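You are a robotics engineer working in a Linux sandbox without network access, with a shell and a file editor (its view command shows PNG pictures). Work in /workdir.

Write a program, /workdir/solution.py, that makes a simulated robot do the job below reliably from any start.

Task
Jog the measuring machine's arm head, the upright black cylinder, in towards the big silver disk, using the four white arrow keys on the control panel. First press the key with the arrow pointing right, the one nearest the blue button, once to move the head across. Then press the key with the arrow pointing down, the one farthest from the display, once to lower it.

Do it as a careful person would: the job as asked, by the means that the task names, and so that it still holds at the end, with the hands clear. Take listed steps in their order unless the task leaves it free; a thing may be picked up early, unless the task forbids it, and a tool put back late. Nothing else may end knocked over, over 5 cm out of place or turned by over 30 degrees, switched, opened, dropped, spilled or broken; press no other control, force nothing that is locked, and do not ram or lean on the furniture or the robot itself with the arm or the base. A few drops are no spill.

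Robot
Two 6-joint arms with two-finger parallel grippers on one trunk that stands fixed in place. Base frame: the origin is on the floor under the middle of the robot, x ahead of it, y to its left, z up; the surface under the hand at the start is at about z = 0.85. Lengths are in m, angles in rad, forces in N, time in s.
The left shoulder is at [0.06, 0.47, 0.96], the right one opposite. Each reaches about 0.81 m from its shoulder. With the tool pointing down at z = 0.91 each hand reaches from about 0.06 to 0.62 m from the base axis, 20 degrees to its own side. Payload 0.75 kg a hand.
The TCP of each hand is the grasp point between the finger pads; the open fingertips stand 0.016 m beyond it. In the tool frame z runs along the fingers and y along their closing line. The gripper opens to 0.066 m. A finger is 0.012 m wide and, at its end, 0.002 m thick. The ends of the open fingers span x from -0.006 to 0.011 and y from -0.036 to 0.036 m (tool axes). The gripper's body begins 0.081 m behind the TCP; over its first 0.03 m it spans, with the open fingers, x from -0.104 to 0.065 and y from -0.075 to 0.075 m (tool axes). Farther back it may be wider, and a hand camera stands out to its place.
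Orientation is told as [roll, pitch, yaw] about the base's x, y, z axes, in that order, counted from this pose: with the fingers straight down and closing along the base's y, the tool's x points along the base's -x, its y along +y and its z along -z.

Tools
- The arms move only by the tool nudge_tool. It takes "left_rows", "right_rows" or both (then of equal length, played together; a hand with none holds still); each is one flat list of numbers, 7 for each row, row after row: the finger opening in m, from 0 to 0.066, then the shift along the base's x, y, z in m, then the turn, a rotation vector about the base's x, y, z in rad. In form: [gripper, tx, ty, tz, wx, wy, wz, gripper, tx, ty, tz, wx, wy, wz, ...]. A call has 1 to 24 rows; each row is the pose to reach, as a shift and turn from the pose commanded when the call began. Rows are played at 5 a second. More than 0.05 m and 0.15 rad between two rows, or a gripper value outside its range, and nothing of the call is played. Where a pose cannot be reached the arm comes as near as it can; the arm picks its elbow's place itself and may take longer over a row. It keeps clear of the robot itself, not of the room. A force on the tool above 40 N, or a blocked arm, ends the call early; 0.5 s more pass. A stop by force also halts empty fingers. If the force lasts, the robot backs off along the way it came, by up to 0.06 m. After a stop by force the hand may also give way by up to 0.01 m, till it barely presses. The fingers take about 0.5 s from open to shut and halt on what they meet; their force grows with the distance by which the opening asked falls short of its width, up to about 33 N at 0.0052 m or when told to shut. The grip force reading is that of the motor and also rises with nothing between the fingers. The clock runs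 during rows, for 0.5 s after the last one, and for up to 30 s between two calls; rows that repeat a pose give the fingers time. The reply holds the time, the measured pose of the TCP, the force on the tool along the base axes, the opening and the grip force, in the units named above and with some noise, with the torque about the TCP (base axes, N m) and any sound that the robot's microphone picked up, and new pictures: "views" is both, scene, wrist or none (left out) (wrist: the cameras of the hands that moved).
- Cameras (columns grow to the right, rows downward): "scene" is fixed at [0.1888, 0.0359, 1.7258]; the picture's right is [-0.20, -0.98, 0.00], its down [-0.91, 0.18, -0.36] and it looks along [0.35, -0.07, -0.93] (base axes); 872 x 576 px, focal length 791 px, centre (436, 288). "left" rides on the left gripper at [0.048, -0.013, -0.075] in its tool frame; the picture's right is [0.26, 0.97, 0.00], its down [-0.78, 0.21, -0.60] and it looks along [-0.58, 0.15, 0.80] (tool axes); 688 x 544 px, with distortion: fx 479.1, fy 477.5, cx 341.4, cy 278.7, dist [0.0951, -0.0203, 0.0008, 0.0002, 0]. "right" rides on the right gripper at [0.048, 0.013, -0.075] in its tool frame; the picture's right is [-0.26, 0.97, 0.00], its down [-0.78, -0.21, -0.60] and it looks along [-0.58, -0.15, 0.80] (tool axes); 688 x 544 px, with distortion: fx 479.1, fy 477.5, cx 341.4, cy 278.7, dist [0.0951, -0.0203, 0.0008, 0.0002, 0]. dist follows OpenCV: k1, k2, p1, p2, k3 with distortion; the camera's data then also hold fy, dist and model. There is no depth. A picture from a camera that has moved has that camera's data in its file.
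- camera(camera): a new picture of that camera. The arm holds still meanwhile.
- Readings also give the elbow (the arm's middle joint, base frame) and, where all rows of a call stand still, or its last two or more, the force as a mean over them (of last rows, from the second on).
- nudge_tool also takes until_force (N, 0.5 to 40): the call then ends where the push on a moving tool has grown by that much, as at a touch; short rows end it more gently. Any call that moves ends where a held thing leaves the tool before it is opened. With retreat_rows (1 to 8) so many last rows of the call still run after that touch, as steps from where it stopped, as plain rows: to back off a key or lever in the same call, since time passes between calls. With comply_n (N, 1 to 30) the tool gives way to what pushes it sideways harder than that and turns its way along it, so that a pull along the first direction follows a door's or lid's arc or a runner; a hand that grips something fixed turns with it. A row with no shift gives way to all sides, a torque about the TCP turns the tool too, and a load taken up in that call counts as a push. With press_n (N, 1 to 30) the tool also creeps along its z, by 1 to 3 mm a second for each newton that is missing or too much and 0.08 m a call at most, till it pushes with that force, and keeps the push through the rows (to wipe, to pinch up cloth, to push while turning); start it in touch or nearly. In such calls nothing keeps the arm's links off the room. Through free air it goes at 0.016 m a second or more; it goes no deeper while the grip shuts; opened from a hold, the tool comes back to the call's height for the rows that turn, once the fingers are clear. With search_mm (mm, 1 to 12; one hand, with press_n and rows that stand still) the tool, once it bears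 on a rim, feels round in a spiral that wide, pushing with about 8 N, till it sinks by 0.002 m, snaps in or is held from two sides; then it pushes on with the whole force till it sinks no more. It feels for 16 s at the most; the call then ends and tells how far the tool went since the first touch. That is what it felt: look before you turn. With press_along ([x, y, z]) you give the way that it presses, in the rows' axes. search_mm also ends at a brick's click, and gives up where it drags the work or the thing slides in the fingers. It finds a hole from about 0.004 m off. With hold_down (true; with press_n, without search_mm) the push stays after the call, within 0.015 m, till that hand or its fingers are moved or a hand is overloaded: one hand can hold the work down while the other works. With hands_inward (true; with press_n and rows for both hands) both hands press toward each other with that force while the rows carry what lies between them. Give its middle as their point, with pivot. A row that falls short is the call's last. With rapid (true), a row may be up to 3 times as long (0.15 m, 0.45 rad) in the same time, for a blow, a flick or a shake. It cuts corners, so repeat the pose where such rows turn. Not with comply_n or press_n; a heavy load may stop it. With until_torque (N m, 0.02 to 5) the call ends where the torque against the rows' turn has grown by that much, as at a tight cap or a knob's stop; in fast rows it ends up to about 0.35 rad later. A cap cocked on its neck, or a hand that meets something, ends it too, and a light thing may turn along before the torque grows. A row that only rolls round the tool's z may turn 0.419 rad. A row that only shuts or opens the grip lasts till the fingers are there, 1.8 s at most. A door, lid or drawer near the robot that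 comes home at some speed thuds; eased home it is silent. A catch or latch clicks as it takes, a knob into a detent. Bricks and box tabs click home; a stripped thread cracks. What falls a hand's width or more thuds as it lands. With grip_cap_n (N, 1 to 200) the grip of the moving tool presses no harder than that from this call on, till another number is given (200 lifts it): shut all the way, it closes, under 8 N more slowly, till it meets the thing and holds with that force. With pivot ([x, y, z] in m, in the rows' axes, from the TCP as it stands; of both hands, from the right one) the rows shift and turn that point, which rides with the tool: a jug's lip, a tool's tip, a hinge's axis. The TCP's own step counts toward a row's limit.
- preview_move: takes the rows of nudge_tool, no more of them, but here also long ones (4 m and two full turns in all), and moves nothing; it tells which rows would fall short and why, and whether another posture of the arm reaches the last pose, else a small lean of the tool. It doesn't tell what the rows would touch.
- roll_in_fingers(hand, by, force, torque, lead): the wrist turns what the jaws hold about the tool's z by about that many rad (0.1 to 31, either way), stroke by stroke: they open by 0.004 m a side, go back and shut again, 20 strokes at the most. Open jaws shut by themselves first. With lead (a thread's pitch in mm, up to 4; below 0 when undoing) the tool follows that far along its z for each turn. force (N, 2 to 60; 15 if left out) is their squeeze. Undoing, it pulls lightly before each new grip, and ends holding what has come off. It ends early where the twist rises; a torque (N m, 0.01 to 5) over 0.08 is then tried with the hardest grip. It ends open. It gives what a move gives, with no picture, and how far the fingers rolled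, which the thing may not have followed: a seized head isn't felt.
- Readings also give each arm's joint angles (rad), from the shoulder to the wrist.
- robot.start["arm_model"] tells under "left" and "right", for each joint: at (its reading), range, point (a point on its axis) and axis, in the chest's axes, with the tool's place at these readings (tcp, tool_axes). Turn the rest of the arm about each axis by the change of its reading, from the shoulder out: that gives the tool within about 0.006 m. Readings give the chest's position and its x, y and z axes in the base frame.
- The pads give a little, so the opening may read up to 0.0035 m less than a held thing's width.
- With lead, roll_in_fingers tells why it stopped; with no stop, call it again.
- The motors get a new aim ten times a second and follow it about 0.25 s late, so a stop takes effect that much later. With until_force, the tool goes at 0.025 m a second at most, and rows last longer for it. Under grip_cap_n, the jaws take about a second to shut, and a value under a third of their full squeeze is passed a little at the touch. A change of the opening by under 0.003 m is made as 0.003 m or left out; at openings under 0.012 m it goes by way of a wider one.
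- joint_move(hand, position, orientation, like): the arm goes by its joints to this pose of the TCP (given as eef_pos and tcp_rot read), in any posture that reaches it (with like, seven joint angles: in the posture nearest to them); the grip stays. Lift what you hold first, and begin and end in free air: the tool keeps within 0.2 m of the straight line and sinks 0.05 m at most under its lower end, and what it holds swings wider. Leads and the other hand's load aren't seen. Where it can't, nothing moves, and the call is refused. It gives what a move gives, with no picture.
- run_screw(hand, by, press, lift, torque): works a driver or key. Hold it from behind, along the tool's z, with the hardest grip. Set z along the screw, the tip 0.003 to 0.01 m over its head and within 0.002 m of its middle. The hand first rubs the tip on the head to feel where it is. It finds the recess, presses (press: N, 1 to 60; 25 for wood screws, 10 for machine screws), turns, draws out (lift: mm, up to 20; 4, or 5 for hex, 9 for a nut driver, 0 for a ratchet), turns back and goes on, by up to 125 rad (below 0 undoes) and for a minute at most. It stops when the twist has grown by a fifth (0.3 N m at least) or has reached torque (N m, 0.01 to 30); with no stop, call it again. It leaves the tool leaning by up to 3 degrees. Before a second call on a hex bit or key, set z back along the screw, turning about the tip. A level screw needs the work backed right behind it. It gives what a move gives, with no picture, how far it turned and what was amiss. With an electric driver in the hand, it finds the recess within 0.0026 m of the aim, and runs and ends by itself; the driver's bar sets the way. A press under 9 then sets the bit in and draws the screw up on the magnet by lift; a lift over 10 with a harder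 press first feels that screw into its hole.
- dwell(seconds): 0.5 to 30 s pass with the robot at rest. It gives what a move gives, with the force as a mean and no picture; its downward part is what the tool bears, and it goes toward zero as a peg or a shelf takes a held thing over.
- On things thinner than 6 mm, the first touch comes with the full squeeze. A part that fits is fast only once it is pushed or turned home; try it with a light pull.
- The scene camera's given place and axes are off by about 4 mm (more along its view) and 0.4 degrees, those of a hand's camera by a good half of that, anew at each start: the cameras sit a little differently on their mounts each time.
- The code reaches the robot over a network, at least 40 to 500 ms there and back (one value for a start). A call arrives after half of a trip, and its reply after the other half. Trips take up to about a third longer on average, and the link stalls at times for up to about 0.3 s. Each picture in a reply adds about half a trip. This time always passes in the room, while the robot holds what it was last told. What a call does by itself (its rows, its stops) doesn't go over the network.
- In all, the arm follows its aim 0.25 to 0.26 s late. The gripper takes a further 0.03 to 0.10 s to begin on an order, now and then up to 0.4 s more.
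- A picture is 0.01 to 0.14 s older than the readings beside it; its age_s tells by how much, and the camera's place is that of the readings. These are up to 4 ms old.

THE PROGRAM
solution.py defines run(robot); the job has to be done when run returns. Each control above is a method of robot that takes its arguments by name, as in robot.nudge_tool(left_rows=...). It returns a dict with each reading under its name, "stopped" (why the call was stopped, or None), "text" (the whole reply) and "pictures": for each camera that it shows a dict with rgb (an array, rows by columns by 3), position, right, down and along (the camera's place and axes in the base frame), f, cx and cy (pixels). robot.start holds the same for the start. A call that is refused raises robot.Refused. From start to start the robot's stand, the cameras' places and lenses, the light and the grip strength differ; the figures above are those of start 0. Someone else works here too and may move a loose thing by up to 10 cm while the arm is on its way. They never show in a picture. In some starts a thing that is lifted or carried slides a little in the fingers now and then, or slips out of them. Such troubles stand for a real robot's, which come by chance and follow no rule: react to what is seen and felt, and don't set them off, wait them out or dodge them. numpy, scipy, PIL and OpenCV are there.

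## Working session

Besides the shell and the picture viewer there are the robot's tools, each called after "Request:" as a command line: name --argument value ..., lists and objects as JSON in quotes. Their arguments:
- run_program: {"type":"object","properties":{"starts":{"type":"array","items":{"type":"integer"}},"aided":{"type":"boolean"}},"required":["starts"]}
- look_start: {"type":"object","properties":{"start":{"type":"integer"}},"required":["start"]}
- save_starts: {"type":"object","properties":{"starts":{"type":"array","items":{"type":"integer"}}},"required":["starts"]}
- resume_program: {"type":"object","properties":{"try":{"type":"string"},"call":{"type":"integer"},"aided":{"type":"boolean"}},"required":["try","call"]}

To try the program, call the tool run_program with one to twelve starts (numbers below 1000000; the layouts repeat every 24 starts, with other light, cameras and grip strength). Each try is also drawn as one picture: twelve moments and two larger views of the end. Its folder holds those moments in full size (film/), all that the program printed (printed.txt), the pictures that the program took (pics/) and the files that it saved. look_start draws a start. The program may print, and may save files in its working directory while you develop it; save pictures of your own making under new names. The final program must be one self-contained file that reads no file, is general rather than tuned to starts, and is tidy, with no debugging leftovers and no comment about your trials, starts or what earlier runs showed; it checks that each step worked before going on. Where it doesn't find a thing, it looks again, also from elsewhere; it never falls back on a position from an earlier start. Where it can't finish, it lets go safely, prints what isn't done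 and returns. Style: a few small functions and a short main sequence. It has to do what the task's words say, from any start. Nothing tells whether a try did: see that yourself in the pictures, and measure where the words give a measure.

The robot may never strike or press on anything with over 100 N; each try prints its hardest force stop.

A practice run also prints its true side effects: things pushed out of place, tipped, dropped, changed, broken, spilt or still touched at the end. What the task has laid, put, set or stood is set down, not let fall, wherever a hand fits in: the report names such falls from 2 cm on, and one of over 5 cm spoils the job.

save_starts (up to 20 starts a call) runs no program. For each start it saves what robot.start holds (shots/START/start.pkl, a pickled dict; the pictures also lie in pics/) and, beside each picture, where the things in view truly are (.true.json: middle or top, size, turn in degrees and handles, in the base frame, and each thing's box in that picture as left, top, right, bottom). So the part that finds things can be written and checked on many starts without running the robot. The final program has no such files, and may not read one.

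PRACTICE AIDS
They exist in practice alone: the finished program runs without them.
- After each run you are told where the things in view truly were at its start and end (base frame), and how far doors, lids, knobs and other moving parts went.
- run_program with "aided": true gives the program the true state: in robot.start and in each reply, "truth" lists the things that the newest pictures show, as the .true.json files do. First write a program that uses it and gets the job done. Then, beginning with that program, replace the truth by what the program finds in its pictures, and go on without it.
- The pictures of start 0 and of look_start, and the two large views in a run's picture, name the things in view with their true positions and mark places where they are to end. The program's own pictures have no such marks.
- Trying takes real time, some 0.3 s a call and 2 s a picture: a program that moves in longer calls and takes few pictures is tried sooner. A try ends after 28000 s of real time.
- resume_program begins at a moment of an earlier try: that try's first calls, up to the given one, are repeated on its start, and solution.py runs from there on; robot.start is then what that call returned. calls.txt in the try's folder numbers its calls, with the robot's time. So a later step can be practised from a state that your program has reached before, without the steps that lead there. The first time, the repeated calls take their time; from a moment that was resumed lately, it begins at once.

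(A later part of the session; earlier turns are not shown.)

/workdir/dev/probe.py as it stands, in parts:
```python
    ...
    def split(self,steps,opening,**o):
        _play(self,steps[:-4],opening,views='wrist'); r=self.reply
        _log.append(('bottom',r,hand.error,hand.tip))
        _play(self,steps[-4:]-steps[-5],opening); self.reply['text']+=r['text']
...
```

```bash
cd /workdir; ls runs/020_start1001 runs/020_start1001/pics runs/020_start1001/film; for d in runs/020_*; do echo $d; cat $d/printed.txt; done
cat > dev/mosaic.py <<'E'
import sys,glob,cv2,numpy as np
ims=[]
for d in sorted(glob.glob(sys.argv[1])):
    f=sorted(glob.glob(d+'/pics/*_left.png'))[-1]
    im=cv2.imread(f)
    im=cv2.resize(im,None,fx=0.7,fy=0.7,interpolation=cv2.INTER_AREA)
    cv2.putText(im,d.split('_')[-1],(5,20),cv2.FONT_HERSHEY_SIMPLEX,0.6,(0,0,255),2)
    ims.append(im)
while len(ims)%4: ims.append(np.zeros_like(ims[0]))
cv2.imwrite('dev/a.png',np.vstack([np.hstack(ims[i:i+4]) for i in range(0,len(ims),4)]))
E
python dev/mosaic.py 'runs/020_*'
```

```text
runs/020_start1001:
calls.txt
film
film.png
pics
printed.txt
solution.py

runs/020_start1001/film:
00_0s.png
01_4s.png
02_4s.png
03_9s.png
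04_18s.png
05_18s.png
06_24s.png
07_24s.png
08_30s.png
09_36s.png
10_36s.png
11_39s.png

runs/020_start1001/pics:
000_left.json
000_left.png
000_right.json
000_right.png
000_scene.json
000_scene.png
002_left.json
002_left.png
003_scene.json
003_scene.png
004_left.json
004_left.png
005_left.json
005_left.png
007_left.json
007_left.png
008_left.json
008_left.png
009_left.json
009_left.png
010_left.json
010_left.png
013_left.json
013_left.png
014_left.json
014_left.png
015_left.json
015_left.png
017_left.json
017_left.png
018_left.json
018_left.png
019_left.json
019_left.png
020_left.json
020_left.png
021_left.json
021_left.png
023_left.json
023_left.png
025_left.json
025_left.png
runs/020_start1001
Pressed the right key (clicks heard: 1); the X counter moved.
Pressed the down key (clicks heard: 1); the Z counter moved.
runs/020_start11018
Pressed the right key (clicks heard: 1); the X counter moved.
Pressed the down key (clicks heard: 1); the Z counter moved.
runs/020_start12131
Pressed the right key (clicks heard: 1); the X counter moved.
Pressed the down key (clicks heard: 1); the Z counter moved.
runs/020_start13244
Pressed the right key (clicks heard: 1); the X counter moved.
Pressed the down key (clicks heard: 1); the Z counter moved.
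runs/020_start2114
Pressed the right key (clicks heard: 1); the X counter moved.
Pressed the down key (clicks heard: 1); the Z counter moved.
runs/020_start3227
Pressed the right key (clicks heard: 1); the X counter moved.
Pressed the down key (clicks heard: 1); the Z counter moved.
runs/020_start4340
Pressed the right key (clicks heard: 1); the X counter moved.
Pressed the down key (clicks heard: 1); the Z counter moved.
runs/020_start5453
Pressed the right key (clicks heard: 1); the X counter moved.
Pressed the down key (clicks heard: 1); the Z counter moved.
runs/020_start6566
Pressed the right key (clicks heard: 1); the X counter moved.
Pressed the down key (clicks heard: 1); the Z counter moved.
runs/020_start7679
Pressed the right key (clicks heard: 1); the X counter moved.
Pressed the down key (clicks heard: 1); the Z counter moved.
runs/020_start8792
Pressed the right key (clicks heard: 1); the X counter moved.
Pressed the down key (clicks heard: 1); the Z counter moved.
runs/020_start9905
Pressed the right key (clicks heard: 1); the X counter moved.
Pressed the down key (clicks heard: 1); the Z counter moved.
```

View /workdir/dev/a.png

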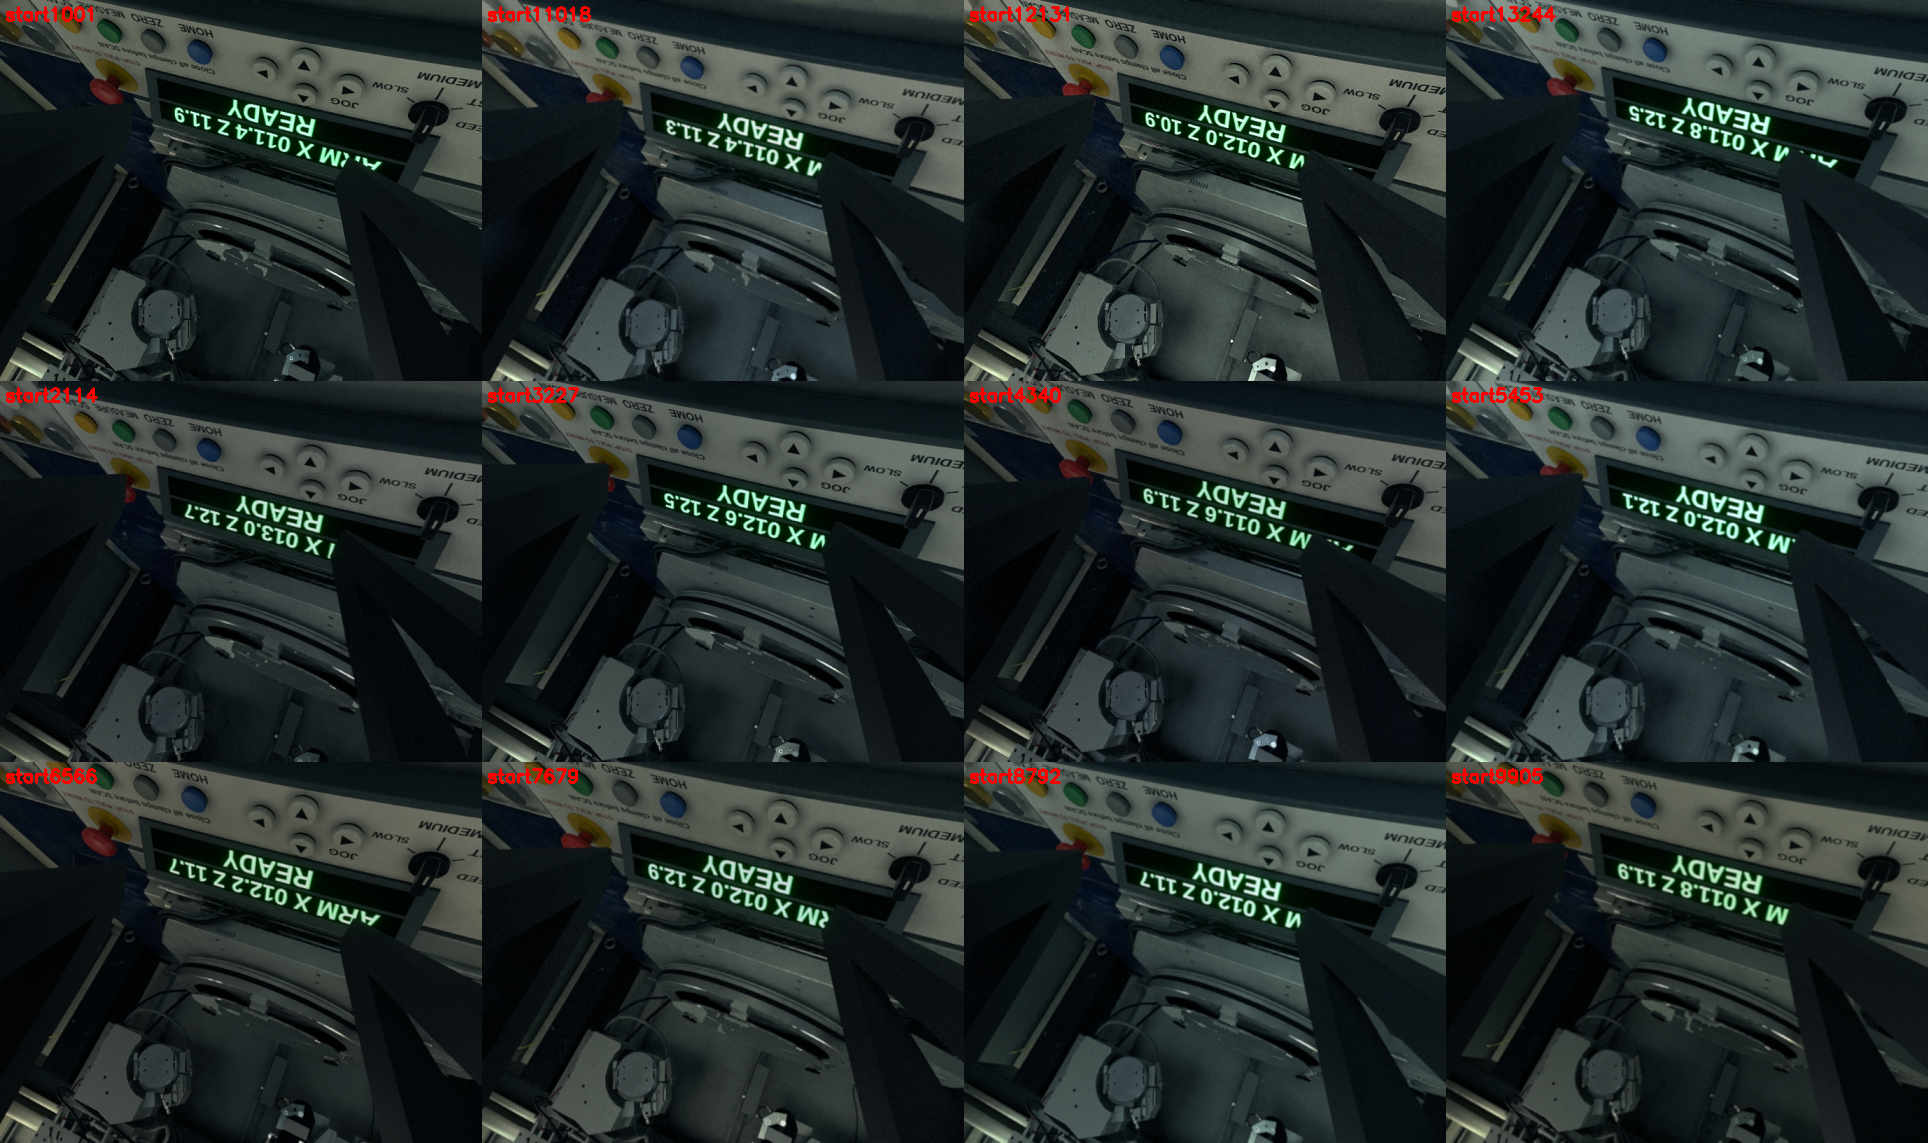

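Request:
run_program --starts '[300,421,642,763,984,1105,20001,20014,30021,30034,40041,40054]'

```text
start 300: the program ran to its end; ended at 40 s after 21 calls; force stops 0; side effects: none; picture: runs/021_start300/film.png
truly, at the start (base frame, m): jog right key middle [0.522, -0.022, 0.885], slid to -0.0 (shut 0.0, open 0.002); jog down key middle [0.504, 0.014, 0.885], slid to -0.0 (shut 0.0, open 0.002); jog left key middle [0.522, 0.05, 0.885], slid to -0.0 (shut 0.0, open 0.002); zero key middle [0.518, -0.135, 0.885], slid to -0.0 (shut 0.0, open 0.002); home key middle [0.518, -0.085, 0.885], slid to -0.0 (shut 0.0, open 0.002); speed dial middle [0.537, 0.112, 0.89], turned to 60.0 degrees (shut 0.0, open 120.0); measure key middle [0.518, -0.185, 0.885], slid to -0.0 (shut 0.0, open 0.002); scan key middle [0.518, -0.235, 0.885], slid to -0.0 (shut 0.0, open 0.002); axis dial middle [0.537, 0.208, 0.89], turned to 0.0 degrees (shut 0.0, open 120.0); jog up key middle [0.543, 0.014, 0.885], slid to -0.0 (shut 0.0, open 0.002); emergency stop middle [0.597, -0.228, 0.905], slid to -0.0 (shut 0.0, open 0.006); mains switch middle [0.607, 0.205, 0.89], turned to 90.0 degrees (shut 0.0, open 90.0)
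truly, at the end (base frame, m): jog right key middle [0.522, -0.022, 0.885], slid to -0.0 (shut 0.0, open 0.002); jog down key middle [0.504, 0.014, 0.885], slid to -0.0 (shut 0.0, open 0.002); axis dial middle [0.537, 0.208, 0.89], turned to 0.0 degrees (shut 0.0, open 120.0); speed dial middle [0.537, 0.112, 0.89], turned to 60.0 degrees (shut 0.0, open 120.0); scan key middle [0.518, -0.235, 0.885], slid to -0.0 (shut 0.0, open 0.002); jog left key middle [0.522, 0.05, 0.885], slid to -0.0 (shut 0.0, open 0.002); measure key middle [0.518, -0.185, 0.885], slid to -0.0 (shut 0.0, open 0.002); jog up key middle [0.543, 0.014, 0.885], slid to -0.0 (shut 0.0, open 0.002); alumina sample middle [0.527, -0.389, 0.859], turned -90.0 degrees; zero key middle [0.518, -0.135, 0.885], slid to -0.0 (shut 0.0, open 0.002); graphite sample middle [0.527, -0.451, 0.86], turned -90.0 degrees; mains switch middle [0.607, 0.205, 0.89], turned to 90.0 degrees (shut 0.0, open 90.0); emergency stop middle [0.597, -0.228, 0.905], slid to -0.0 (shut 0.0, open 0.006); home key middle [0.518, -0.085, 0.885], slid to -0.0 (shut 0.0, open 0.002); sample tray middle [0.558, -0.42, 0.854], turned -90.0 degrees; steel sample middle [0.589, -0.358, 0.858], turned -90.0 degrees
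truly, parts that move: jog right key slides from 0 (shut) to 2 (open) mm: -0 at the start, -0 to -0 on the way, -0 at the end; jog down key slides from 0 (shut) to 2 (open) mm: -0 at the start, -0 to -0 on the way, -0 at the end; jog left key slides from 0 (shut) to 2 (open) mm: -0 at the start, -0 to -0 on the way, -0 at the end; zero key slides from 0 (shut) to 2 (open) mm: -0 at the start, -0 to -0 on the way, -0 at the end; home key slides from 0 (shut) to 2 (open) mm: -0 at the start, -0 to -0 on the way, -0 at the end; speed dial turns from 0 (shut) to 120 (open) degrees: 60 at the start, 60 to 60 on the way, 60 at the end; measure key slides from 0 (shut) to 2 (open) mm: -0 at the start, -0 to -0 on the way, -0 at the end; scan key slides from 0 (shut) to 2 (open) mm: -0 at the start, -0 to -0 on the way, -0 at the end
Pressed the right key (clicks heard: 1); the X counter moved.
Pressed the down key (clicks heard: 1); the Z counter moved.

start 421: the program ran to its end; ended at 38 s after 20 calls; force stops 0; side effects: none; picture: runs/021_start421/film.png
truly, at the start (base frame, m): jog right key middle [0.572, 0.028, 0.885], slid to -0.0 (shut 0.0, open 0.002); jog down key middle [0.554, 0.064, 0.885], slid to -0.0 (shut 0.0, open 0.002); jog left key middle [0.572, 0.1, 0.885], slid to -0.0 (shut 0.0, open 0.002); speed dial middle [0.587, 0.162, 0.89], turned to 60.0 degrees (shut 0.0, open 120.0); axis dial middle [0.587, 0.258, 0.89], turned to 0.0 degrees (shut 0.0, open 120.0); jog up key middle [0.593, 0.064, 0.885], slid to -0.0 (shut 0.0, open 0.002); measure key middle [0.568, -0.135, 0.885], slid to -0.0 (shut 0.0, open 0.002); zero key middle [0.568, -0.085, 0.885], slid to -0.0 (shut 0.0, open 0.002); scan key middle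 [0.568, -0.185, 0.885], slid to -0.0 (shut 0.0, open 0.002); home key middle [0.568, -0.035, 0.885], slid to -0.0 (shut 0.0, open 0.002); mains switch middle [0.657, 0.255, 0.89], turned to 90.0 degrees (shut 0.0, open 90.0); emergency stop middle [0.647, -0.178, 0.905], slid to -0.0 (shut 0.0, open 0.006)
truly, at the end (base frame, m): jog right key middle [0.572, 0.028, 0.885], slid to -0.0 (shut 0.0, open 0.002); jog down key middle [0.554, 0.064, 0.885], slid to -0.0 (shut 0.0, open 0.002); jog left key middle [0.572, 0.1, 0.885], slid to -0.0 (shut 0.0, open 0.002); speed dial middle [0.587, 0.162, 0.89], turned to 60.0 degrees (shut 0.0, open 120.0); axis dial middle [0.587, 0.258, 0.89], turned to 0.0 degrees (shut 0.0, open 120.0); scan key middle [0.568, -0.185, 0.885], slid to -0.0 (shut 0.0, open 0.002); jog up key middle [0.593, 0.064, 0.885], slid to -0.0 (shut 0.0, open 0.002); alumina sample middle [0.577, -0.339, 0.859], turned -90.0 degrees; measure key middle [0.568, -0.135, 0.885], slid to -0.0 (shut 0.0, open 0.002); graphite sample middle [0.577, -0.401, 0.86], turned -90.0 degrees; home key middle [0.568, -0.035, 0.885], slid to -0.0 (shut 0.0, open 0.002); zero key middle [0.568, -0.085, 0.885], slid to -0.0 (shut 0.0, open 0.002); sample tray middle [0.608, -0.37, 0.854], turned -90.0 degrees; mains switch middle [0.657, 0.255, 0.89], turned to 90.0 degrees (shut 0.0, open 90.0)
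truly, parts that move: jog right key slides from 0 (shut) to 2 (open) mm: -0 at the start, -0 to -0 on the way, -0 at the end; jog down key slides from 0 (shut) to 2 (open) mm: -0 at the start, -0 to -0 on the way, -0 at the end; jog left key slides from 0 (shut) to 2 (open) mm: -0 at the start, -0 to -0 on the way, -0 at the end; speed dial turns from 0 (shut) to 120 (open) degrees: 60 at the start, 60 to 60 on the way, 60 at the end; axis dial turns from 0 (shut) to 120 (open) degrees: 0 at the start, 0 to 0 on the way, 0 at the end; jog up key slides from 0 (shut) to 2 (open) mm: -0 at the start, -0 to -0 on the way, -0 at the end; measure key slides from 0 (shut) to 2 (open) mm: -0 at the start, -0 to -0 on the way, -0 at the end; zero key slides from 0 (shut) to 2 (open) mm: -0 at the start, -0 to -0 on the way, -0 at the end
Pressed the right key (clicks heard: 1); the X counter moved.
Pressed the down key (clicks heard: 1); the Z counter moved.

start 642: the program ran to its end; ended at 41 s after 21 calls; force stops 0; side effects: none; picture: runs/021_start642/film.png
truly, at the start (base frame, m): jog right key middle [0.522, -0.022, 0.885], slid to -0.0 (shut 0.0, open 0.002); jog down key middle [0.504, 0.014, 0.885], slid to -0.0 (shut 0.0, open 0.002); jog left key middle [0.522, 0.05, 0.885], slid to -0.0 (shut 0.0, open 0.002); home key middle [0.518, -0.085, 0.885], slid to -0.0 (shut 0.0, open 0.002); zero key middle [0.518, -0.135, 0.885], slid to -0.0 (shut 0.0, open 0.002); speed dial middle [0.537, 0.112, 0.89], turned to 60.0 degrees (shut 0.0, open 120.0); measure key middle [0.518, -0.185, 0.885], slid to -0.0 (shut 0.0, open 0.002); jog up key middle [0.543, 0.014, 0.885], slid to -0.0 (shut 0.0, open 0.002); scan key middle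 [0.518, -0.235, 0.885], slid to -0.0 (shut 0.0, open 0.002); axis dial middle [0.537, 0.208, 0.89], turned to 0.0 degrees (shut 0.0, open 120.0); emergency stop middle [0.597, -0.228, 0.905], slid to -0.0 (shut 0.0, open 0.006); mains switch middle [0.607, 0.205, 0.89], turned to 90.0 degrees (shut 0.0, open 90.0)
truly, at the end (base frame, m): jog right key middle [0.522, -0.022, 0.885], slid to -0.0 (shut 0.0, open 0.002); jog down key middle [0.504, 0.014, 0.885], slid to -0.0 (shut 0.0, open 0.002); axis dial middle [0.537, 0.208, 0.89], turned to 0.0 degrees (shut 0.0, open 120.0); speed dial middle [0.537, 0.112, 0.89], turned to 60.0 degrees (shut 0.0, open 120.0); jog left key middle [0.522, 0.05, 0.885], slid to -0.0 (shut 0.0, open 0.002); scan key middle [0.518, -0.235, 0.885], slid to -0.0 (shut 0.0, open 0.002); measure key middle [0.518, -0.185, 0.885], slid to -0.0 (shut 0.0, open 0.002); jog up key middle [0.543, 0.014, 0.885], slid to -0.0 (shut 0.0, open 0.002); alumina sample middle [0.527, -0.389, 0.859], turned -90.0 degrees; zero key middle [0.518, -0.135, 0.885], slid to -0.0 (shut 0.0, open 0.002); mains switch middle [0.607, 0.205, 0.89], turned to 90.0 degrees (shut 0.0, open 90.0); graphite sample middle [0.527, -0.451, 0.86], turned -90.0 degrees; emergency stop middle [0.597, -0.228, 0.905], slid to -0.0 (shut 0.0, open 0.006); home key middle [0.518, -0.085, 0.885], slid to -0.0 (shut 0.0, open 0.002); sample tray middle [0.558, -0.42, 0.854], turned -90.0 degrees; steel sample middle [0.589, -0.358, 0.858], turned -90.0 degrees
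truly, parts that move: jog right key slides from 0 (shut) to 2 (open) mm: -0 at the start, -0 to -0 on the way, -0 at the end; jog down key slides from 0 (shut) to 2 (open) mm: -0 at the start, -0 to -0 on the way, -0 at the end; jog left key slides from 0 (shut) to 2 (open) mm: -0 at the start, -0 to -0 on the way, -0 at the end; home key slides from 0 (shut) to 2 (open) mm: -0 at the start, -0 to -0 on the way, -0 at the end; zero key slides from 0 (shut) to 2 (open) mm: -0 at the start, -0 to -0 on the way, -0 at the end; speed dial turns from 0 (shut) to 120 (open) degrees: 60 at the start, 60 to 60 on the way, 60 at the end; measure key slides from 0 (shut) to 2 (open) mm: -0 at the start, -0 to -0 on the way, -0 at the end; jog up key slides from 0 (shut) to 2 (open) mm: -0 at the start, -0 to -0 on the way, -0 at the end
Pressed the right key (clicks heard: 1); the X counter moved.
Pressed the down key (clicks heard: 1); the Z counter moved.

start 763: the program ran to its end; ended at 42 s after 20 calls; force stops 0; side effects: none; picture: runs/021_start763/film.png
truly, at the start (base frame, m): jog right key middle [0.572, 0.028, 0.885], slid to -0.0 (shut 0.0, open 0.002); jog down key middle [0.554, 0.064, 0.885], slid to -0.0 (shut 0.0, open 0.002); zero key middle [0.568, -0.085, 0.885], slid to -0.0 (shut 0.0, open 0.002); home key middle [0.568, -0.035, 0.885], slid to -0.0 (shut 0.0, open 0.002); measure key middle [0.568, -0.135, 0.885], slid to -0.0 (shut 0.0, open 0.002); jog left key middle [0.572, 0.1, 0.885], slid to -0.0 (shut 0.0, open 0.002); speed dial middle [0.587, 0.162, 0.89], turned to 60.0 degrees (shut 0.0, open 120.0); scan key middle [0.568, -0.185, 0.885], slid to -0.0 (shut 0.0, open 0.002); axis dial middle [0.587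, 0.258, 0.89], turned to 0.0 degrees (shut 0.0, open 120.0); jog up key middle [0.593, 0.064, 0.885], slid to -0.0 (shut 0.0, open 0.002); emergency stop middle [0.647, -0.178, 0.905], slid to -0.0 (shut 0.0, open 0.006); mains switch middle [0.657, 0.255, 0.89], turned to 90.0 degrees (shut 0.0, open 90.0)
truly, at the end (base frame, m): jog right key middle [0.572, 0.028, 0.885], slid to -0.0 (shut 0.0, open 0.002); jog down key middle [0.554, 0.064, 0.885], slid to -0.0 (shut 0.0, open 0.002); jog left key middle [0.572, 0.1, 0.885], slid to -0.0 (shut 0.0, open 0.002); speed dial middle [0.587, 0.162, 0.89], turned to 60.0 degrees (shut 0.0, open 120.0); scan key middle [0.568, -0.185, 0.885], slid to -0.0 (shut 0.0, open 0.002); jog up key middle [0.593, 0.064, 0.885], slid to -0.0 (shut 0.0, open 0.002); alumina sample middle [0.577, -0.339, 0.859], turned -90.0 degrees; graphite sample middle [0.577, -0.401, 0.86], turned -90.0 degrees; measure key middle [0.568, -0.135, 0.885], slid to -0.0 (shut 0.0, open 0.002); home key middle [0.568, -0.035, 0.885], slid to -0.0 (shut 0.0, open 0.002); sample tray middle [0.608, -0.37, 0.854], turned -90.0 degrees; zero key middle [0.568, -0.085, 0.885], slid to -0.0 (shut 0.0, open 0.002); emergency stop middle [0.647, -0.178, 0.905], slid to -0.0 (shut 0.0, open 0.006); steel sample middle [0.639, -0.308, 0.858], turned -90.0 degrees; brass sample middle [0.639, -0.37, 0.859], turned -90.0 degrees
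truly, parts that move: jog right key slides from 0 (shut) to 2 (open) mm: -0 at the start, -0 to -0 on the way, -0 at the end; jog down key slides from 0 (shut) to 2 (open) mm: -0 at the start, -0 to -0 on the way, -0 at the end; zero key slides from 0 (shut) to 2 (open) mm: -0 at the start, -0 to -0 on the way, -0 at the end; home key slides from 0 (shut) to 2 (open) mm: -0 at the start, -0 to -0 on the way, -0 at the end; measure key slides from 0 (shut) to 2 (open) mm: -0 at the start, -0 to -0 on the way, -0 at the end; jog left key slides from 0 (shut) to 2 (open) mm: -0 at the start, -0 to -0 on the way, -0 at the end; speed dial turns from 0 (shut) to 120 (open) degrees: 60 at the start, 60 to 60 on the way, 60 at the end; scan key slides from 0 (shut) to 2 (open) mm: -0 at the start, -0 to -0 on the way, -0 at the end
Pressed the right key (clicks heard: 1); the X counter moved.
Pressed the down key (clicks heard: 1); the Z counter moved.

start 984: the program ran to its end; ended at 36 s after 19 calls; force stops 0; side effects: none; picture: runs/021_start984/film.png
truly, at the start (base frame, m): jog right key middle [0.522, -0.022, 0.885], slid to -0.0 (shut 0.0, open 0.002); jog down key middle [0.504, 0.014, 0.885], slid to -0.0 (shut 0.0, open 0.002); zero key middle [0.518, -0.135, 0.885], slid to -0.0 (shut 0.0, open 0.002); home key middle [0.518, -0.085, 0.885], slid to -0.0 (shut 0.0, open 0.002); jog left key middle [0.522, 0.05, 0.885], slid to -0.0 (shut 0.0, open 0.002); measure key middle [0.518, -0.185, 0.885], slid to -0.0 (shut 0.0, open 0.002); speed dial middle [0.537, 0.112, 0.89], turned to 60.0 degrees (shut 0.0, open 120.0); scan key middle [0.518, -0.235, 0.885], slid to -0.0 (shut 0.0, open 0.002); jog up key middle [0.543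, 0.014, 0.885], slid to -0.0 (shut 0.0, open 0.002); axis dial middle [0.537, 0.208, 0.89], turned to 0.0 degrees (shut 0.0, open 120.0); emergency stop middle [0.597, -0.228, 0.905], slid to -0.0 (shut 0.0, open 0.006); mains switch middle [0.607, 0.205, 0.89], turned to 90.0 degrees (shut 0.0, open 90.0)
truly, at the end (base frame, m): jog right key middle [0.522, -0.022, 0.885], slid to -0.0 (shut 0.0, open 0.002); jog down key middle [0.504, 0.014, 0.885], slid to -0.0 (shut 0.0, open 0.002); axis dial middle [0.537, 0.208, 0.89], turned to 0.0 degrees (shut 0.0, open 120.0); speed dial middle [0.537, 0.112, 0.89], turned to 60.0 degrees (shut 0.0, open 120.0); scan key middle [0.518, -0.235, 0.885], slid to -0.0 (shut 0.0, open 0.002); jog left key middle [0.522, 0.05, 0.885], slid to -0.0 (shut 0.0, open 0.002); measure key middle [0.518, -0.185, 0.885], slid to -0.0 (shut 0.0, open 0.002); alumina sample middle [0.527, -0.389, 0.859], turned -90.0 degrees; jog up key middle [0.543, 0.014, 0.885], slid to -0.0 (shut 0.0, open 0.002); zero key middle [0.518, -0.135, 0.885], slid to -0.0 (shut 0.0, open 0.002); graphite sample middle [0.527, -0.451, 0.86], turned -90.0 degrees; emergency stop middle [0.597, -0.228, 0.905], slid to -0.0 (shut 0.0, open 0.006); home key middle [0.518, -0.085, 0.885], slid to -0.0 (shut 0.0, open 0.002); sample tray middle [0.558, -0.42, 0.854], turned -90.0 degrees; steel sample middle [0.589, -0.358, 0.858], turned -90.0 degrees; brass sample middle [0.589, -0.42, 0.859], turned -90.0 degrees
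truly, parts that move: jog right key slides from 0 (shut) to 2 (open) mm: -0 at the start, -0 to -0 on the way, -0 at the end; jog down key slides from 0 (shut) to 2 (open) mm: -0 at the start, -0 to -0 on the way, -0 at the end; zero key slides from 0 (shut) to 2 (open) mm: -0 at the start, -0 to -0 on the way, -0 at the end; home key slides from 0 (shut) to 2 (open) mm: -0 at the start, -0 to -0 on the way, -0 at the end; jog left key slides from 0 (shut) to 2 (open) mm: -0 at the start, -0 to -0 on the way, -0 at the end; measure key slides from 0 (shut) to 2 (open) mm: -0 at the start, -0 to -0 on the way, -0 at the end; speed dial turns from 0 (shut) to 120 (open) degrees: 60 at the start, 60 to 60 on the way, 60 at the end; scan key slides from 0 (shut) to 2 (open) mm: -0 at the start, -0 to -0 on the way, -0 at the end
Pressed the right key (clicks heard: 1); the X counter moved.
Pressed the down key (clicks heard: 1); the Z counter moved.

start 1105: the program ran to its end; ended at 37 s after 20 calls; force stops 0; side effects: none; picture: runs/021_start1105/film.png
truly, at the start (base frame, m): jog right key middle [0.572, 0.028, 0.885], slid to -0.0 (shut 0.0, open 0.002); jog down key middle [0.554, 0.064, 0.885], slid to -0.0 (shut 0.0, open 0.002); jog left key middle [0.572, 0.1, 0.885], slid to -0.0 (shut 0.0, open 0.002); speed dial middle [0.587, 0.162, 0.89], turned to 60.0 degrees (shut 0.0, open 120.0); zero key middle [0.568, -0.085, 0.885], slid to -0.0 (shut 0.0, open 0.002); measure key middle [0.568, -0.135, 0.885], slid to -0.0 (shut 0.0, open 0.002); home key middle [0.568, -0.035, 0.885], slid to -0.0 (shut 0.0, open 0.002); axis dial middle [0.587, 0.258, 0.89], turned to 0.0 degrees (shut 0.0, open 120.0); scan key middle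 [0.568, -0.185, 0.885], slid to -0.0 (shut 0.0, open 0.002); jog up key middle [0.593, 0.064, 0.885], slid to -0.0 (shut 0.0, open 0.002); mains switch middle [0.657, 0.255, 0.89], turned to 90.0 degrees (shut 0.0, open 90.0); emergency stop middle [0.647, -0.178, 0.905], slid to -0.0 (shut 0.0, open 0.006)
truly, at the end (base frame, m): jog right key middle [0.572, 0.028, 0.885], slid to -0.0 (shut 0.0, open 0.002); jog down key middle [0.554, 0.064, 0.885], slid to -0.0 (shut 0.0, open 0.002); jog left key middle [0.572, 0.1, 0.885], slid to -0.0 (shut 0.0, open 0.002); speed dial middle [0.587, 0.162, 0.89], turned to 60.0 degrees (shut 0.0, open 120.0); axis dial middle [0.587, 0.258, 0.89], turned to 0.0 degrees (shut 0.0, open 120.0); scan key middle [0.568, -0.185, 0.885], slid to -0.0 (shut 0.0, open 0.002); alumina sample middle [0.577, -0.339, 0.859], turned -90.0 degrees; jog up key middle [0.593, 0.064, 0.885], slid to -0.0 (shut 0.0, open 0.002); graphite sample middle [0.577, -0.401, 0.86], turned -90.0 degrees; measure key middle [0.568, -0.135, 0.885], slid to -0.0 (shut 0.0, open 0.002); home key middle [0.568, -0.035, 0.885], slid to -0.0 (shut 0.0, open 0.002); sample tray middle [0.608, -0.37, 0.854], turned -90.0 degrees; zero key middle [0.568, -0.085, 0.885], slid to -0.0 (shut 0.0, open 0.002); mains switch middle [0.657, 0.255, 0.89], turned to 90.0 degrees (shut 0.0, open 90.0); emergency stop middle [0.647, -0.178, 0.905], slid to -0.0 (shut 0.0, open 0.006); steel sample middle [0.639, -0.308, 0.858], turned -90.0 degrees
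truly, parts that move: jog right key slides from 0 (shut) to 2 (open) mm: -0 at the start, -0 to -0 on the way, -0 at the end; jog down key slides from 0 (shut) to 2 (open) mm: -0 at the start, -0 to -0 on the way, -0 at the end; jog left key slides from 0 (shut) to 2 (open) mm: -0 at the start, -0 to -0 on the way, -0 at the end; speed dial turns from 0 (shut) to 120 (open) degrees: 60 at the start, 60 to 60 on the way, 60 at the end; zero key slides from 0 (shut) to 2 (open) mm: -0 at the start, -0 to -0 on the way, -0 at the end; measure key slides from 0 (shut) to 2 (open) mm: -0 at the start, -0 to -0 on the way, -0 at the end; home key slides from 0 (shut) to 2 (open) mm: -0 at the start, -0 to -0 on the way, -0 at the end; axis dial turns from 0 (shut) to 120 (open) degrees: 0 at the start, 0 to 0 on the way, 0 at the end
Pressed the right key (clicks heard: 1); the X counter moved.
Pressed the down key (clicks heard: 1); the Z counter moved.

start 20001: the program ran to its end; ended at 48 s after 20 calls; force stops 0; side effects: none; picture: runs/021_start20001/film.png
truly, at the start (base frame, m): jog right key middle [0.522, -0.022, 0.885], slid to -0.0 (shut 0.0, open 0.002); jog down key middle [0.504, 0.014, 0.885], slid to -0.0 (shut 0.0, open 0.002); measure key middle [0.518, -0.185, 0.885], slid to -0.0 (shut 0.0, open 0.002); zero key middle [0.518, -0.135, 0.885], slid to -0.0 (shut 0.0, open 0.002); scan key middle [0.518, -0.235, 0.885], slid to -0.0 (shut 0.0, open 0.002); home key middle [0.518, -0.085, 0.885], slid to -0.0 (shut 0.0, open 0.002); speed dial middle [0.537, 0.112, 0.89], turned to 60.0 degrees (shut 0.0, open 120.0); jog left key middle [0.522, 0.05, 0.885], slid to -0.0 (shut 0.0, open 0.002); emergency stop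 middle [0.597, -0.228, 0.905], slid to -0.0 (shut 0.0, open 0.006); axis dial middle [0.537, 0.208, 0.89], turned to 0.0 degrees (shut 0.0, open 120.0); jog up key middle [0.543, 0.014, 0.885], slid to -0.0 (shut 0.0, open 0.002); mains switch middle [0.607, 0.205, 0.89], turned to 90.0 degrees (shut 0.0, open 90.0); steel sample middle [0.589, -0.358, 0.858], turned -90.0 degrees; graphite sample middle [0.527, -0.451, 0.86], turned -90.0 degrees; sample tray middle [0.558, -0.42, 0.854], turned -90.0 degrees
truly, at the end (base frame, m): jog right key middle [0.522, -0.022, 0.885], slid to -0.0 (shut 0.0, open 0.002); jog down key middle [0.504, 0.014, 0.885], slid to -0.0 (shut 0.0, open 0.002); scan key middle [0.518, -0.235, 0.885], slid to -0.0 (shut 0.0, open 0.002); measure key middle [0.518, -0.185, 0.885], slid to -0.0 (shut 0.0, open 0.002); axis dial middle [0.537, 0.208, 0.89], turned to 0.0 degrees (shut 0.0, open 120.0); speed dial middle [0.537, 0.112, 0.89], turned to 60.0 degrees (shut 0.0, open 120.0); alumina sample middle [0.527, -0.389, 0.859], turned -90.0 degrees; zero key middle [0.518, -0.135, 0.885], slid to -0.0 (shut 0.0, open 0.002); jog left key middle [0.522, 0.05, 0.885], slid to -0.0 (shut 0.0, open 0.002); emergency stop middle [0.597, -0.228, 0.905], slid to -0.0 (shut 0.0, open 0.006); graphite sample middle [0.527, -0.451, 0.86], turned -90.0 degrees; home key middle [0.518, -0.085, 0.885], slid to -0.0 (shut 0.0, open 0.002); jog up key middle [0.543, 0.014, 0.885], slid to -0.0 (shut 0.0, open 0.002); sample tray middle [0.558, -0.42, 0.854], turned -90.0 degrees; steel sample middle [0.589, -0.358, 0.858], turned -90.0 degrees; mains switch middle [0.607, 0.205, 0.89], turned to 90.0 degrees (shut 0.0, open 90.0)
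truly, parts that move: jog right key slides from 0 (shut) to 2 (open) mm: -0 at the start, -0 to -0 on the way, -0 at the end; jog down key slides from 0 (shut) to 2 (open) mm: -0 at the start, -0 to -0 on the way, -0 at the end; measure key slides from 0 (shut) to 2 (open) mm: -0 at the start, -0 to -0 on the way, -0 at the end; zero key slides from 0 (shut) to 2 (open) mm: -0 at the start, -0 to -0 on the way, -0 at the end; scan key slides from 0 (shut) to 2 (open) mm: -0 at the start, -0 to -0 on the way, -0 at the end; home key slides from 0 (shut) to 2 (open) mm: -0 at the start, -0 to -0 on the way, -0 at the end; speed dial turns from 0 (shut) to 120 (open) degrees: 60 at the start, 60 to 60 on the way, 60 at the end; jog left key slides from 0 (shut) to 2 (open) mm: -0 at the start, -0 to -0 on the way, -0 at the end
Pressed the right key (clicks heard: 1); the X counter moved.
Pressed the down key (clicks heard: 1); the Z counter moved.

start 20014: the program ran to its end; ended at 38 s after 20 calls; force stops 0; side effects: none; picture: runs/021_start20014/film.png
truly, at the start (base frame, m): jog right key middle [0.522, 0.028, 0.885], slid to -0.0 (shut 0.0, open 0.002); jog down key middle [0.504, 0.064, 0.885], slid to -0.0 (shut 0.0, open 0.002); zero key middle [0.518, -0.085, 0.885], slid to -0.0 (shut 0.0, open 0.002); speed dial middle [0.537, 0.162, 0.89], turned to 60.0 degrees (shut 0.0, open 120.0); home key middle [0.518, -0.035, 0.885], slid to -0.0 (shut 0.0, open 0.002); jog left key middle [0.522, 0.1, 0.885], slid to -0.0 (shut 0.0, open 0.002); measure key middle [0.518, -0.135, 0.885], slid to -0.0 (shut 0.0, open 0.002); axis dial middle [0.537, 0.258, 0.89], turned to 0.0 degrees (shut 0.0, open 120.0); scan key middle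 [0.518, -0.185, 0.885], slid to -0.0 (shut 0.0, open 0.002); jog up key middle [0.543, 0.064, 0.885], slid to -0.0 (shut 0.0, open 0.002); mains switch middle [0.607, 0.255, 0.89], turned to 90.0 degrees (shut 0.0, open 90.0); emergency stop middle [0.597, -0.178, 0.905], slid to -0.0 (shut 0.0, open 0.006); alumina sample middle [0.527, -0.339, 0.859], turned -90.0 degrees
truly, at the end (base frame, m): jog right key middle [0.522, 0.028, 0.885], slid to -0.0 (shut 0.0, open 0.002); jog down key middle [0.504, 0.064, 0.885], slid to -0.0 (shut 0.0, open 0.002); speed dial middle [0.537, 0.162, 0.89], turned to 60.0 degrees (shut 0.0, open 120.0); jog left key middle [0.522, 0.1, 0.885], slid to -0.0 (shut 0.0, open 0.002); jog up key middle [0.543, 0.064, 0.885], slid to -0.0 (shut 0.0, open 0.002); scan key middle [0.518, -0.185, 0.885], slid to -0.0 (shut 0.0, open 0.002); alumina sample middle [0.527, -0.339, 0.859], turned -90.0 degrees; graphite sample middle [0.527, -0.401, 0.86], turned -90.0 degrees; spray bottle trigger middle [0.59, -0.503, 1.075], turned to -0.0 degrees (shut 0.0, open 20.0); measure key middle [0.518, -0.135, 0.885], slid to -0.0 (shut 0.0, open 0.002); home key middle [0.518, -0.035, 0.885], slid to -0.0 (shut 0.0, open 0.002); sample tray middle [0.558, -0.37, 0.854], turned -90.0 degrees; zero key middle [0.518, -0.085, 0.885], slid to -0.0 (shut 0.0, open 0.002); emergency stop middle [0.597, -0.178, 0.905], slid to -0.0 (shut 0.0, open 0.006); steel sample middle [0.589, -0.308, 0.858], turned -90.0 degrees; brass sample middle [0.589, -0.37, 0.859], turned -90.0 degrees
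truly, parts that move: jog right key slides from 0 (shut) to 2 (open) mm: -0 at the start, -0 to -0 on the way, -0 at the end; jog down key slides from 0 (shut) to 2 (open) mm: -0 at the start, -0 to -0 on the way, -0 at the end; zero key slides from 0 (shut) to 2 (open) mm: -0 at the start, -0 to -0 on the way, -0 at the end; speed dial turns from 0 (shut) to 120 (open) degrees: 60 at the start, 60 to 60 on the way, 60 at the end; home key slides from 0 (shut) to 2 (open) mm: -0 at the start, -0 to -0 on the way, -0 at the end; jog left key slides from 0 (shut) to 2 (open) mm: -0 at the start, -0 to -0 on the way, -0 at the end; measure key slides from 0 (shut) to 2 (open) mm: -0 at the start, -0 to -0 on the way, -0 at the end; axis dial turns from 0 (shut) to 120 (open) degrees: 0 at the start, 0 to 0 on the way, 0 at the end
Pressed the right key (clicks heard: 1); the X counter moved.
Pressed the down key (clicks heard: 1); the Z counter moved.

start 30021: the program ran to its end; ended at 36 s after 19 calls; force stops 0; side effects: none; picture: runs/021_start30021/film.png
truly, at the start (base frame, m): jog right key middle [0.572, 0.028, 0.885], slid to -0.0 (shut 0.0, open 0.002); jog down key middle [0.554, 0.064, 0.885], slid to -0.0 (shut 0.0, open 0.002); jog left key middle [0.572, 0.1, 0.885], slid to -0.0 (shut 0.0, open 0.002); speed dial middle [0.587, 0.162, 0.89], turned to 60.0 degrees (shut 0.0, open 120.0); zero key middle [0.568, -0.085, 0.885], slid to -0.0 (shut 0.0, open 0.002); measure key middle [0.568, -0.135, 0.885], slid to -0.0 (shut 0.0, open 0.002); home key middle [0.568, -0.035, 0.885], slid to -0.0 (shut 0.0, open 0.002); axis dial middle [0.587, 0.258, 0.89], turned to 0.0 degrees (shut 0.0, open 120.0); scan key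 middle [0.568, -0.185, 0.885], slid to -0.0 (shut 0.0, open 0.002); jog up key middle [0.593, 0.064, 0.885], slid to -0.0 (shut 0.0, open 0.002); mains switch middle [0.657, 0.255, 0.89], turned to 90.0 degrees (shut 0.0, open 90.0); emergency stop middle [0.647, -0.178, 0.905], slid to -0.0 (shut 0.0, open 0.006)
truly, at the end (base frame, m): jog right key middle [0.572, 0.028, 0.885], slid to -0.0 (shut 0.0, open 0.002); jog down key middle [0.554, 0.064, 0.885], slid to -0.0 (shut 0.0, open 0.002); jog left key middle [0.572, 0.1, 0.885], slid to -0.0 (shut 0.0, open 0.002); speed dial middle [0.587, 0.162, 0.89], turned to 60.0 degrees (shut 0.0, open 120.0); axis dial middle [0.587, 0.258, 0.89], turned to 0.0 degrees (shut 0.0, open 120.0); scan key middle [0.568, -0.185, 0.885], slid to -0.0 (shut 0.0, open 0.002); alumina sample middle [0.577, -0.339, 0.859], turned -90.0 degrees; jog up key middle [0.593, 0.064, 0.885], slid to -0.0 (shut 0.0, open 0.002); graphite sample middle [0.577, -0.401, 0.86], turned -90.0 degrees; measure key middle [0.568, -0.135, 0.885], slid to -0.0 (shut 0.0, open 0.002); home key middle [0.568, -0.035, 0.885], slid to -0.0 (shut 0.0, open 0.002); sample tray middle [0.608, -0.37, 0.854], turned -90.0 degrees; zero key middle [0.568, -0.085, 0.885], slid to -0.0 (shut 0.0, open 0.002); steel sample middle [0.639, -0.308, 0.858], turned -90.0 degrees; emergency stop middle [0.647, -0.178, 0.905], slid to -0.0 (shut 0.0, open 0.006); brass sample middle [0.639, -0.37, 0.859], turned -90.0 degrees
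truly, parts that move: jog right key slides from 0 (shut) to 2 (open) mm: -0 at the start, -0 to -0 on the way, -0 at the end; jog down key slides from 0 (shut) to 2 (open) mm: -0 at the start, -0 to -0 on the way, -0 at the end; jog left key slides from 0 (shut) to 2 (open) mm: -0 at the start, -0 to -0 on the way, -0 at the end; speed dial turns from 0 (shut) to 120 (open) degrees: 60 at the start, 60 to 60 on the way, 60 at the end; zero key slides from 0 (shut) to 2 (open) mm: -0 at the start, -0 to -0 on the way, -0 at the end; measure key slides from 0 (shut) to 2 (open) mm: -0 at the start, -0 to -0 on the way, -0 at the end; home key slides from 0 (shut) to 2 (open) mm: -0 at the start, -0 to -0 on the way, -0 at the end; axis dial turns from 0 (shut) to 120 (open) degrees: 0 at the start, 0 to 0 on the way, 0 at the end
Pressed the right key (clicks heard: 1); the X counter moved.
Pressed the down key (clicks heard: 1); the Z counter moved.

start 30034: the program ran to its end; ended at 41 s after 19 calls; force stops 0; side effects: none; picture: runs/021_start30034/film.png
truly, at the start (base frame, m): jog right key middle [0.572, 0.028, 0.885], slid to -0.0 (shut 0.0, open 0.002); jog down key middle [0.554, 0.064, 0.885], slid to -0.0 (shut 0.0, open 0.002); jog left key middle [0.572, 0.1, 0.885], slid to -0.0 (shut 0.0, open 0.002); speed dial middle [0.587, 0.162, 0.89], turned to 60.0 degrees (shut 0.0, open 120.0); zero key middle [0.568, -0.085, 0.885], slid to -0.0 (shut 0.0, open 0.002); home key middle [0.568, -0.035, 0.885], slid to -0.0 (shut 0.0, open 0.002); axis dial middle [0.587, 0.258, 0.89], turned to 0.0 degrees (shut 0.0, open 120.0); measure key middle [0.568, -0.135, 0.885], slid to -0.0 (shut 0.0, open 0.002); jog up key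 middle [0.593, 0.064, 0.885], slid to -0.0 (shut 0.0, open 0.002); scan key middle [0.568, -0.185, 0.885], slid to -0.0 (shut 0.0, open 0.002); mains switch middle [0.657, 0.255, 0.89], turned to 90.0 degrees (shut 0.0, open 90.0); emergency stop middle [0.647, -0.178, 0.905], slid to -0.0 (shut 0.0, open 0.006)
truly, at the end (base frame, m): jog right key middle [0.572, 0.028, 0.885], slid to -0.0 (shut 0.0, open 0.002); jog down key middle [0.554, 0.064, 0.885], slid to -0.0 (shut 0.0, open 0.002); jog left key middle [0.572, 0.1, 0.885], slid to -0.0 (shut 0.0, open 0.002); speed dial middle [0.587, 0.162, 0.89], turned to 60.0 degrees (shut 0.0, open 120.0); axis dial middle [0.587, 0.258, 0.89], turned to 0.0 degrees (shut 0.0, open 120.0); scan key middle [0.568, -0.185, 0.885], slid to -0.0 (shut 0.0, open 0.002); alumina sample middle [0.577, -0.339, 0.859], turned -90.0 degrees; jog up key middle [0.593, 0.064, 0.885], slid to -0.0 (shut 0.0, open 0.002); measure key middle [0.568, -0.135, 0.885], slid to -0.0 (shut 0.0, open 0.002); graphite sample middle [0.577, -0.401, 0.86], turned -90.0 degrees; home key middle [0.568, -0.035, 0.885], slid to -0.0 (shut 0.0, open 0.002); sample tray middle [0.608, -0.37, 0.854], turned -90.0 degrees; zero key middle [0.568, -0.085, 0.885], slid to -0.0 (shut 0.0, open 0.002); emergency stop middle [0.647, -0.178, 0.905], slid to -0.0 (shut 0.0, open 0.006); mains switch middle [0.657, 0.255, 0.89], turned to 90.0 degrees (shut 0.0, open 90.0); steel sample middle [0.639, -0.308, 0.858], turned -90.0 degrees
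truly, parts that move: jog right key slides from 0 (shut) to 2 (open) mm: -0 at the start, -0 to -0 on the way, -0 at the end; jog down key slides from 0 (shut) to 2 (open) mm: -0 at the start, -0 to -0 on the way, -0 at the end; jog left key slides from 0 (shut) to 2 (open) mm: -0 at the start, -0 to -0 on the way, -0 at the end; speed dial turns from 0 (shut) to 120 (open) degrees: 60 at the start, 60 to 60 on the way, 60 at the end; zero key slides from 0 (shut) to 2 (open) mm: -0 at the start, -0 to -0 on the way, -0 at the end; home key slides from 0 (shut) to 2 (open) mm: -0 at the start, -0 to -0 on the way, -0 at the end; axis dial turns from 0 (shut) to 120 (open) degrees: 0 at the start, 0 to 0 on the way, 0 at the end; measure key slides from 0 (shut) to 2 (open) mm: -0 at the start, -0 to -0 on the way, -0 at the end
Pressed the right key (clicks heard: 1); the X counter moved.
Pressed the down key (clicks heard: 1); the Z counter moved.

start 40041: the program ran to its end; ended at 37 s after 18 calls; force stops 0; side effects: none; picture: runs/021_start40041/film.png
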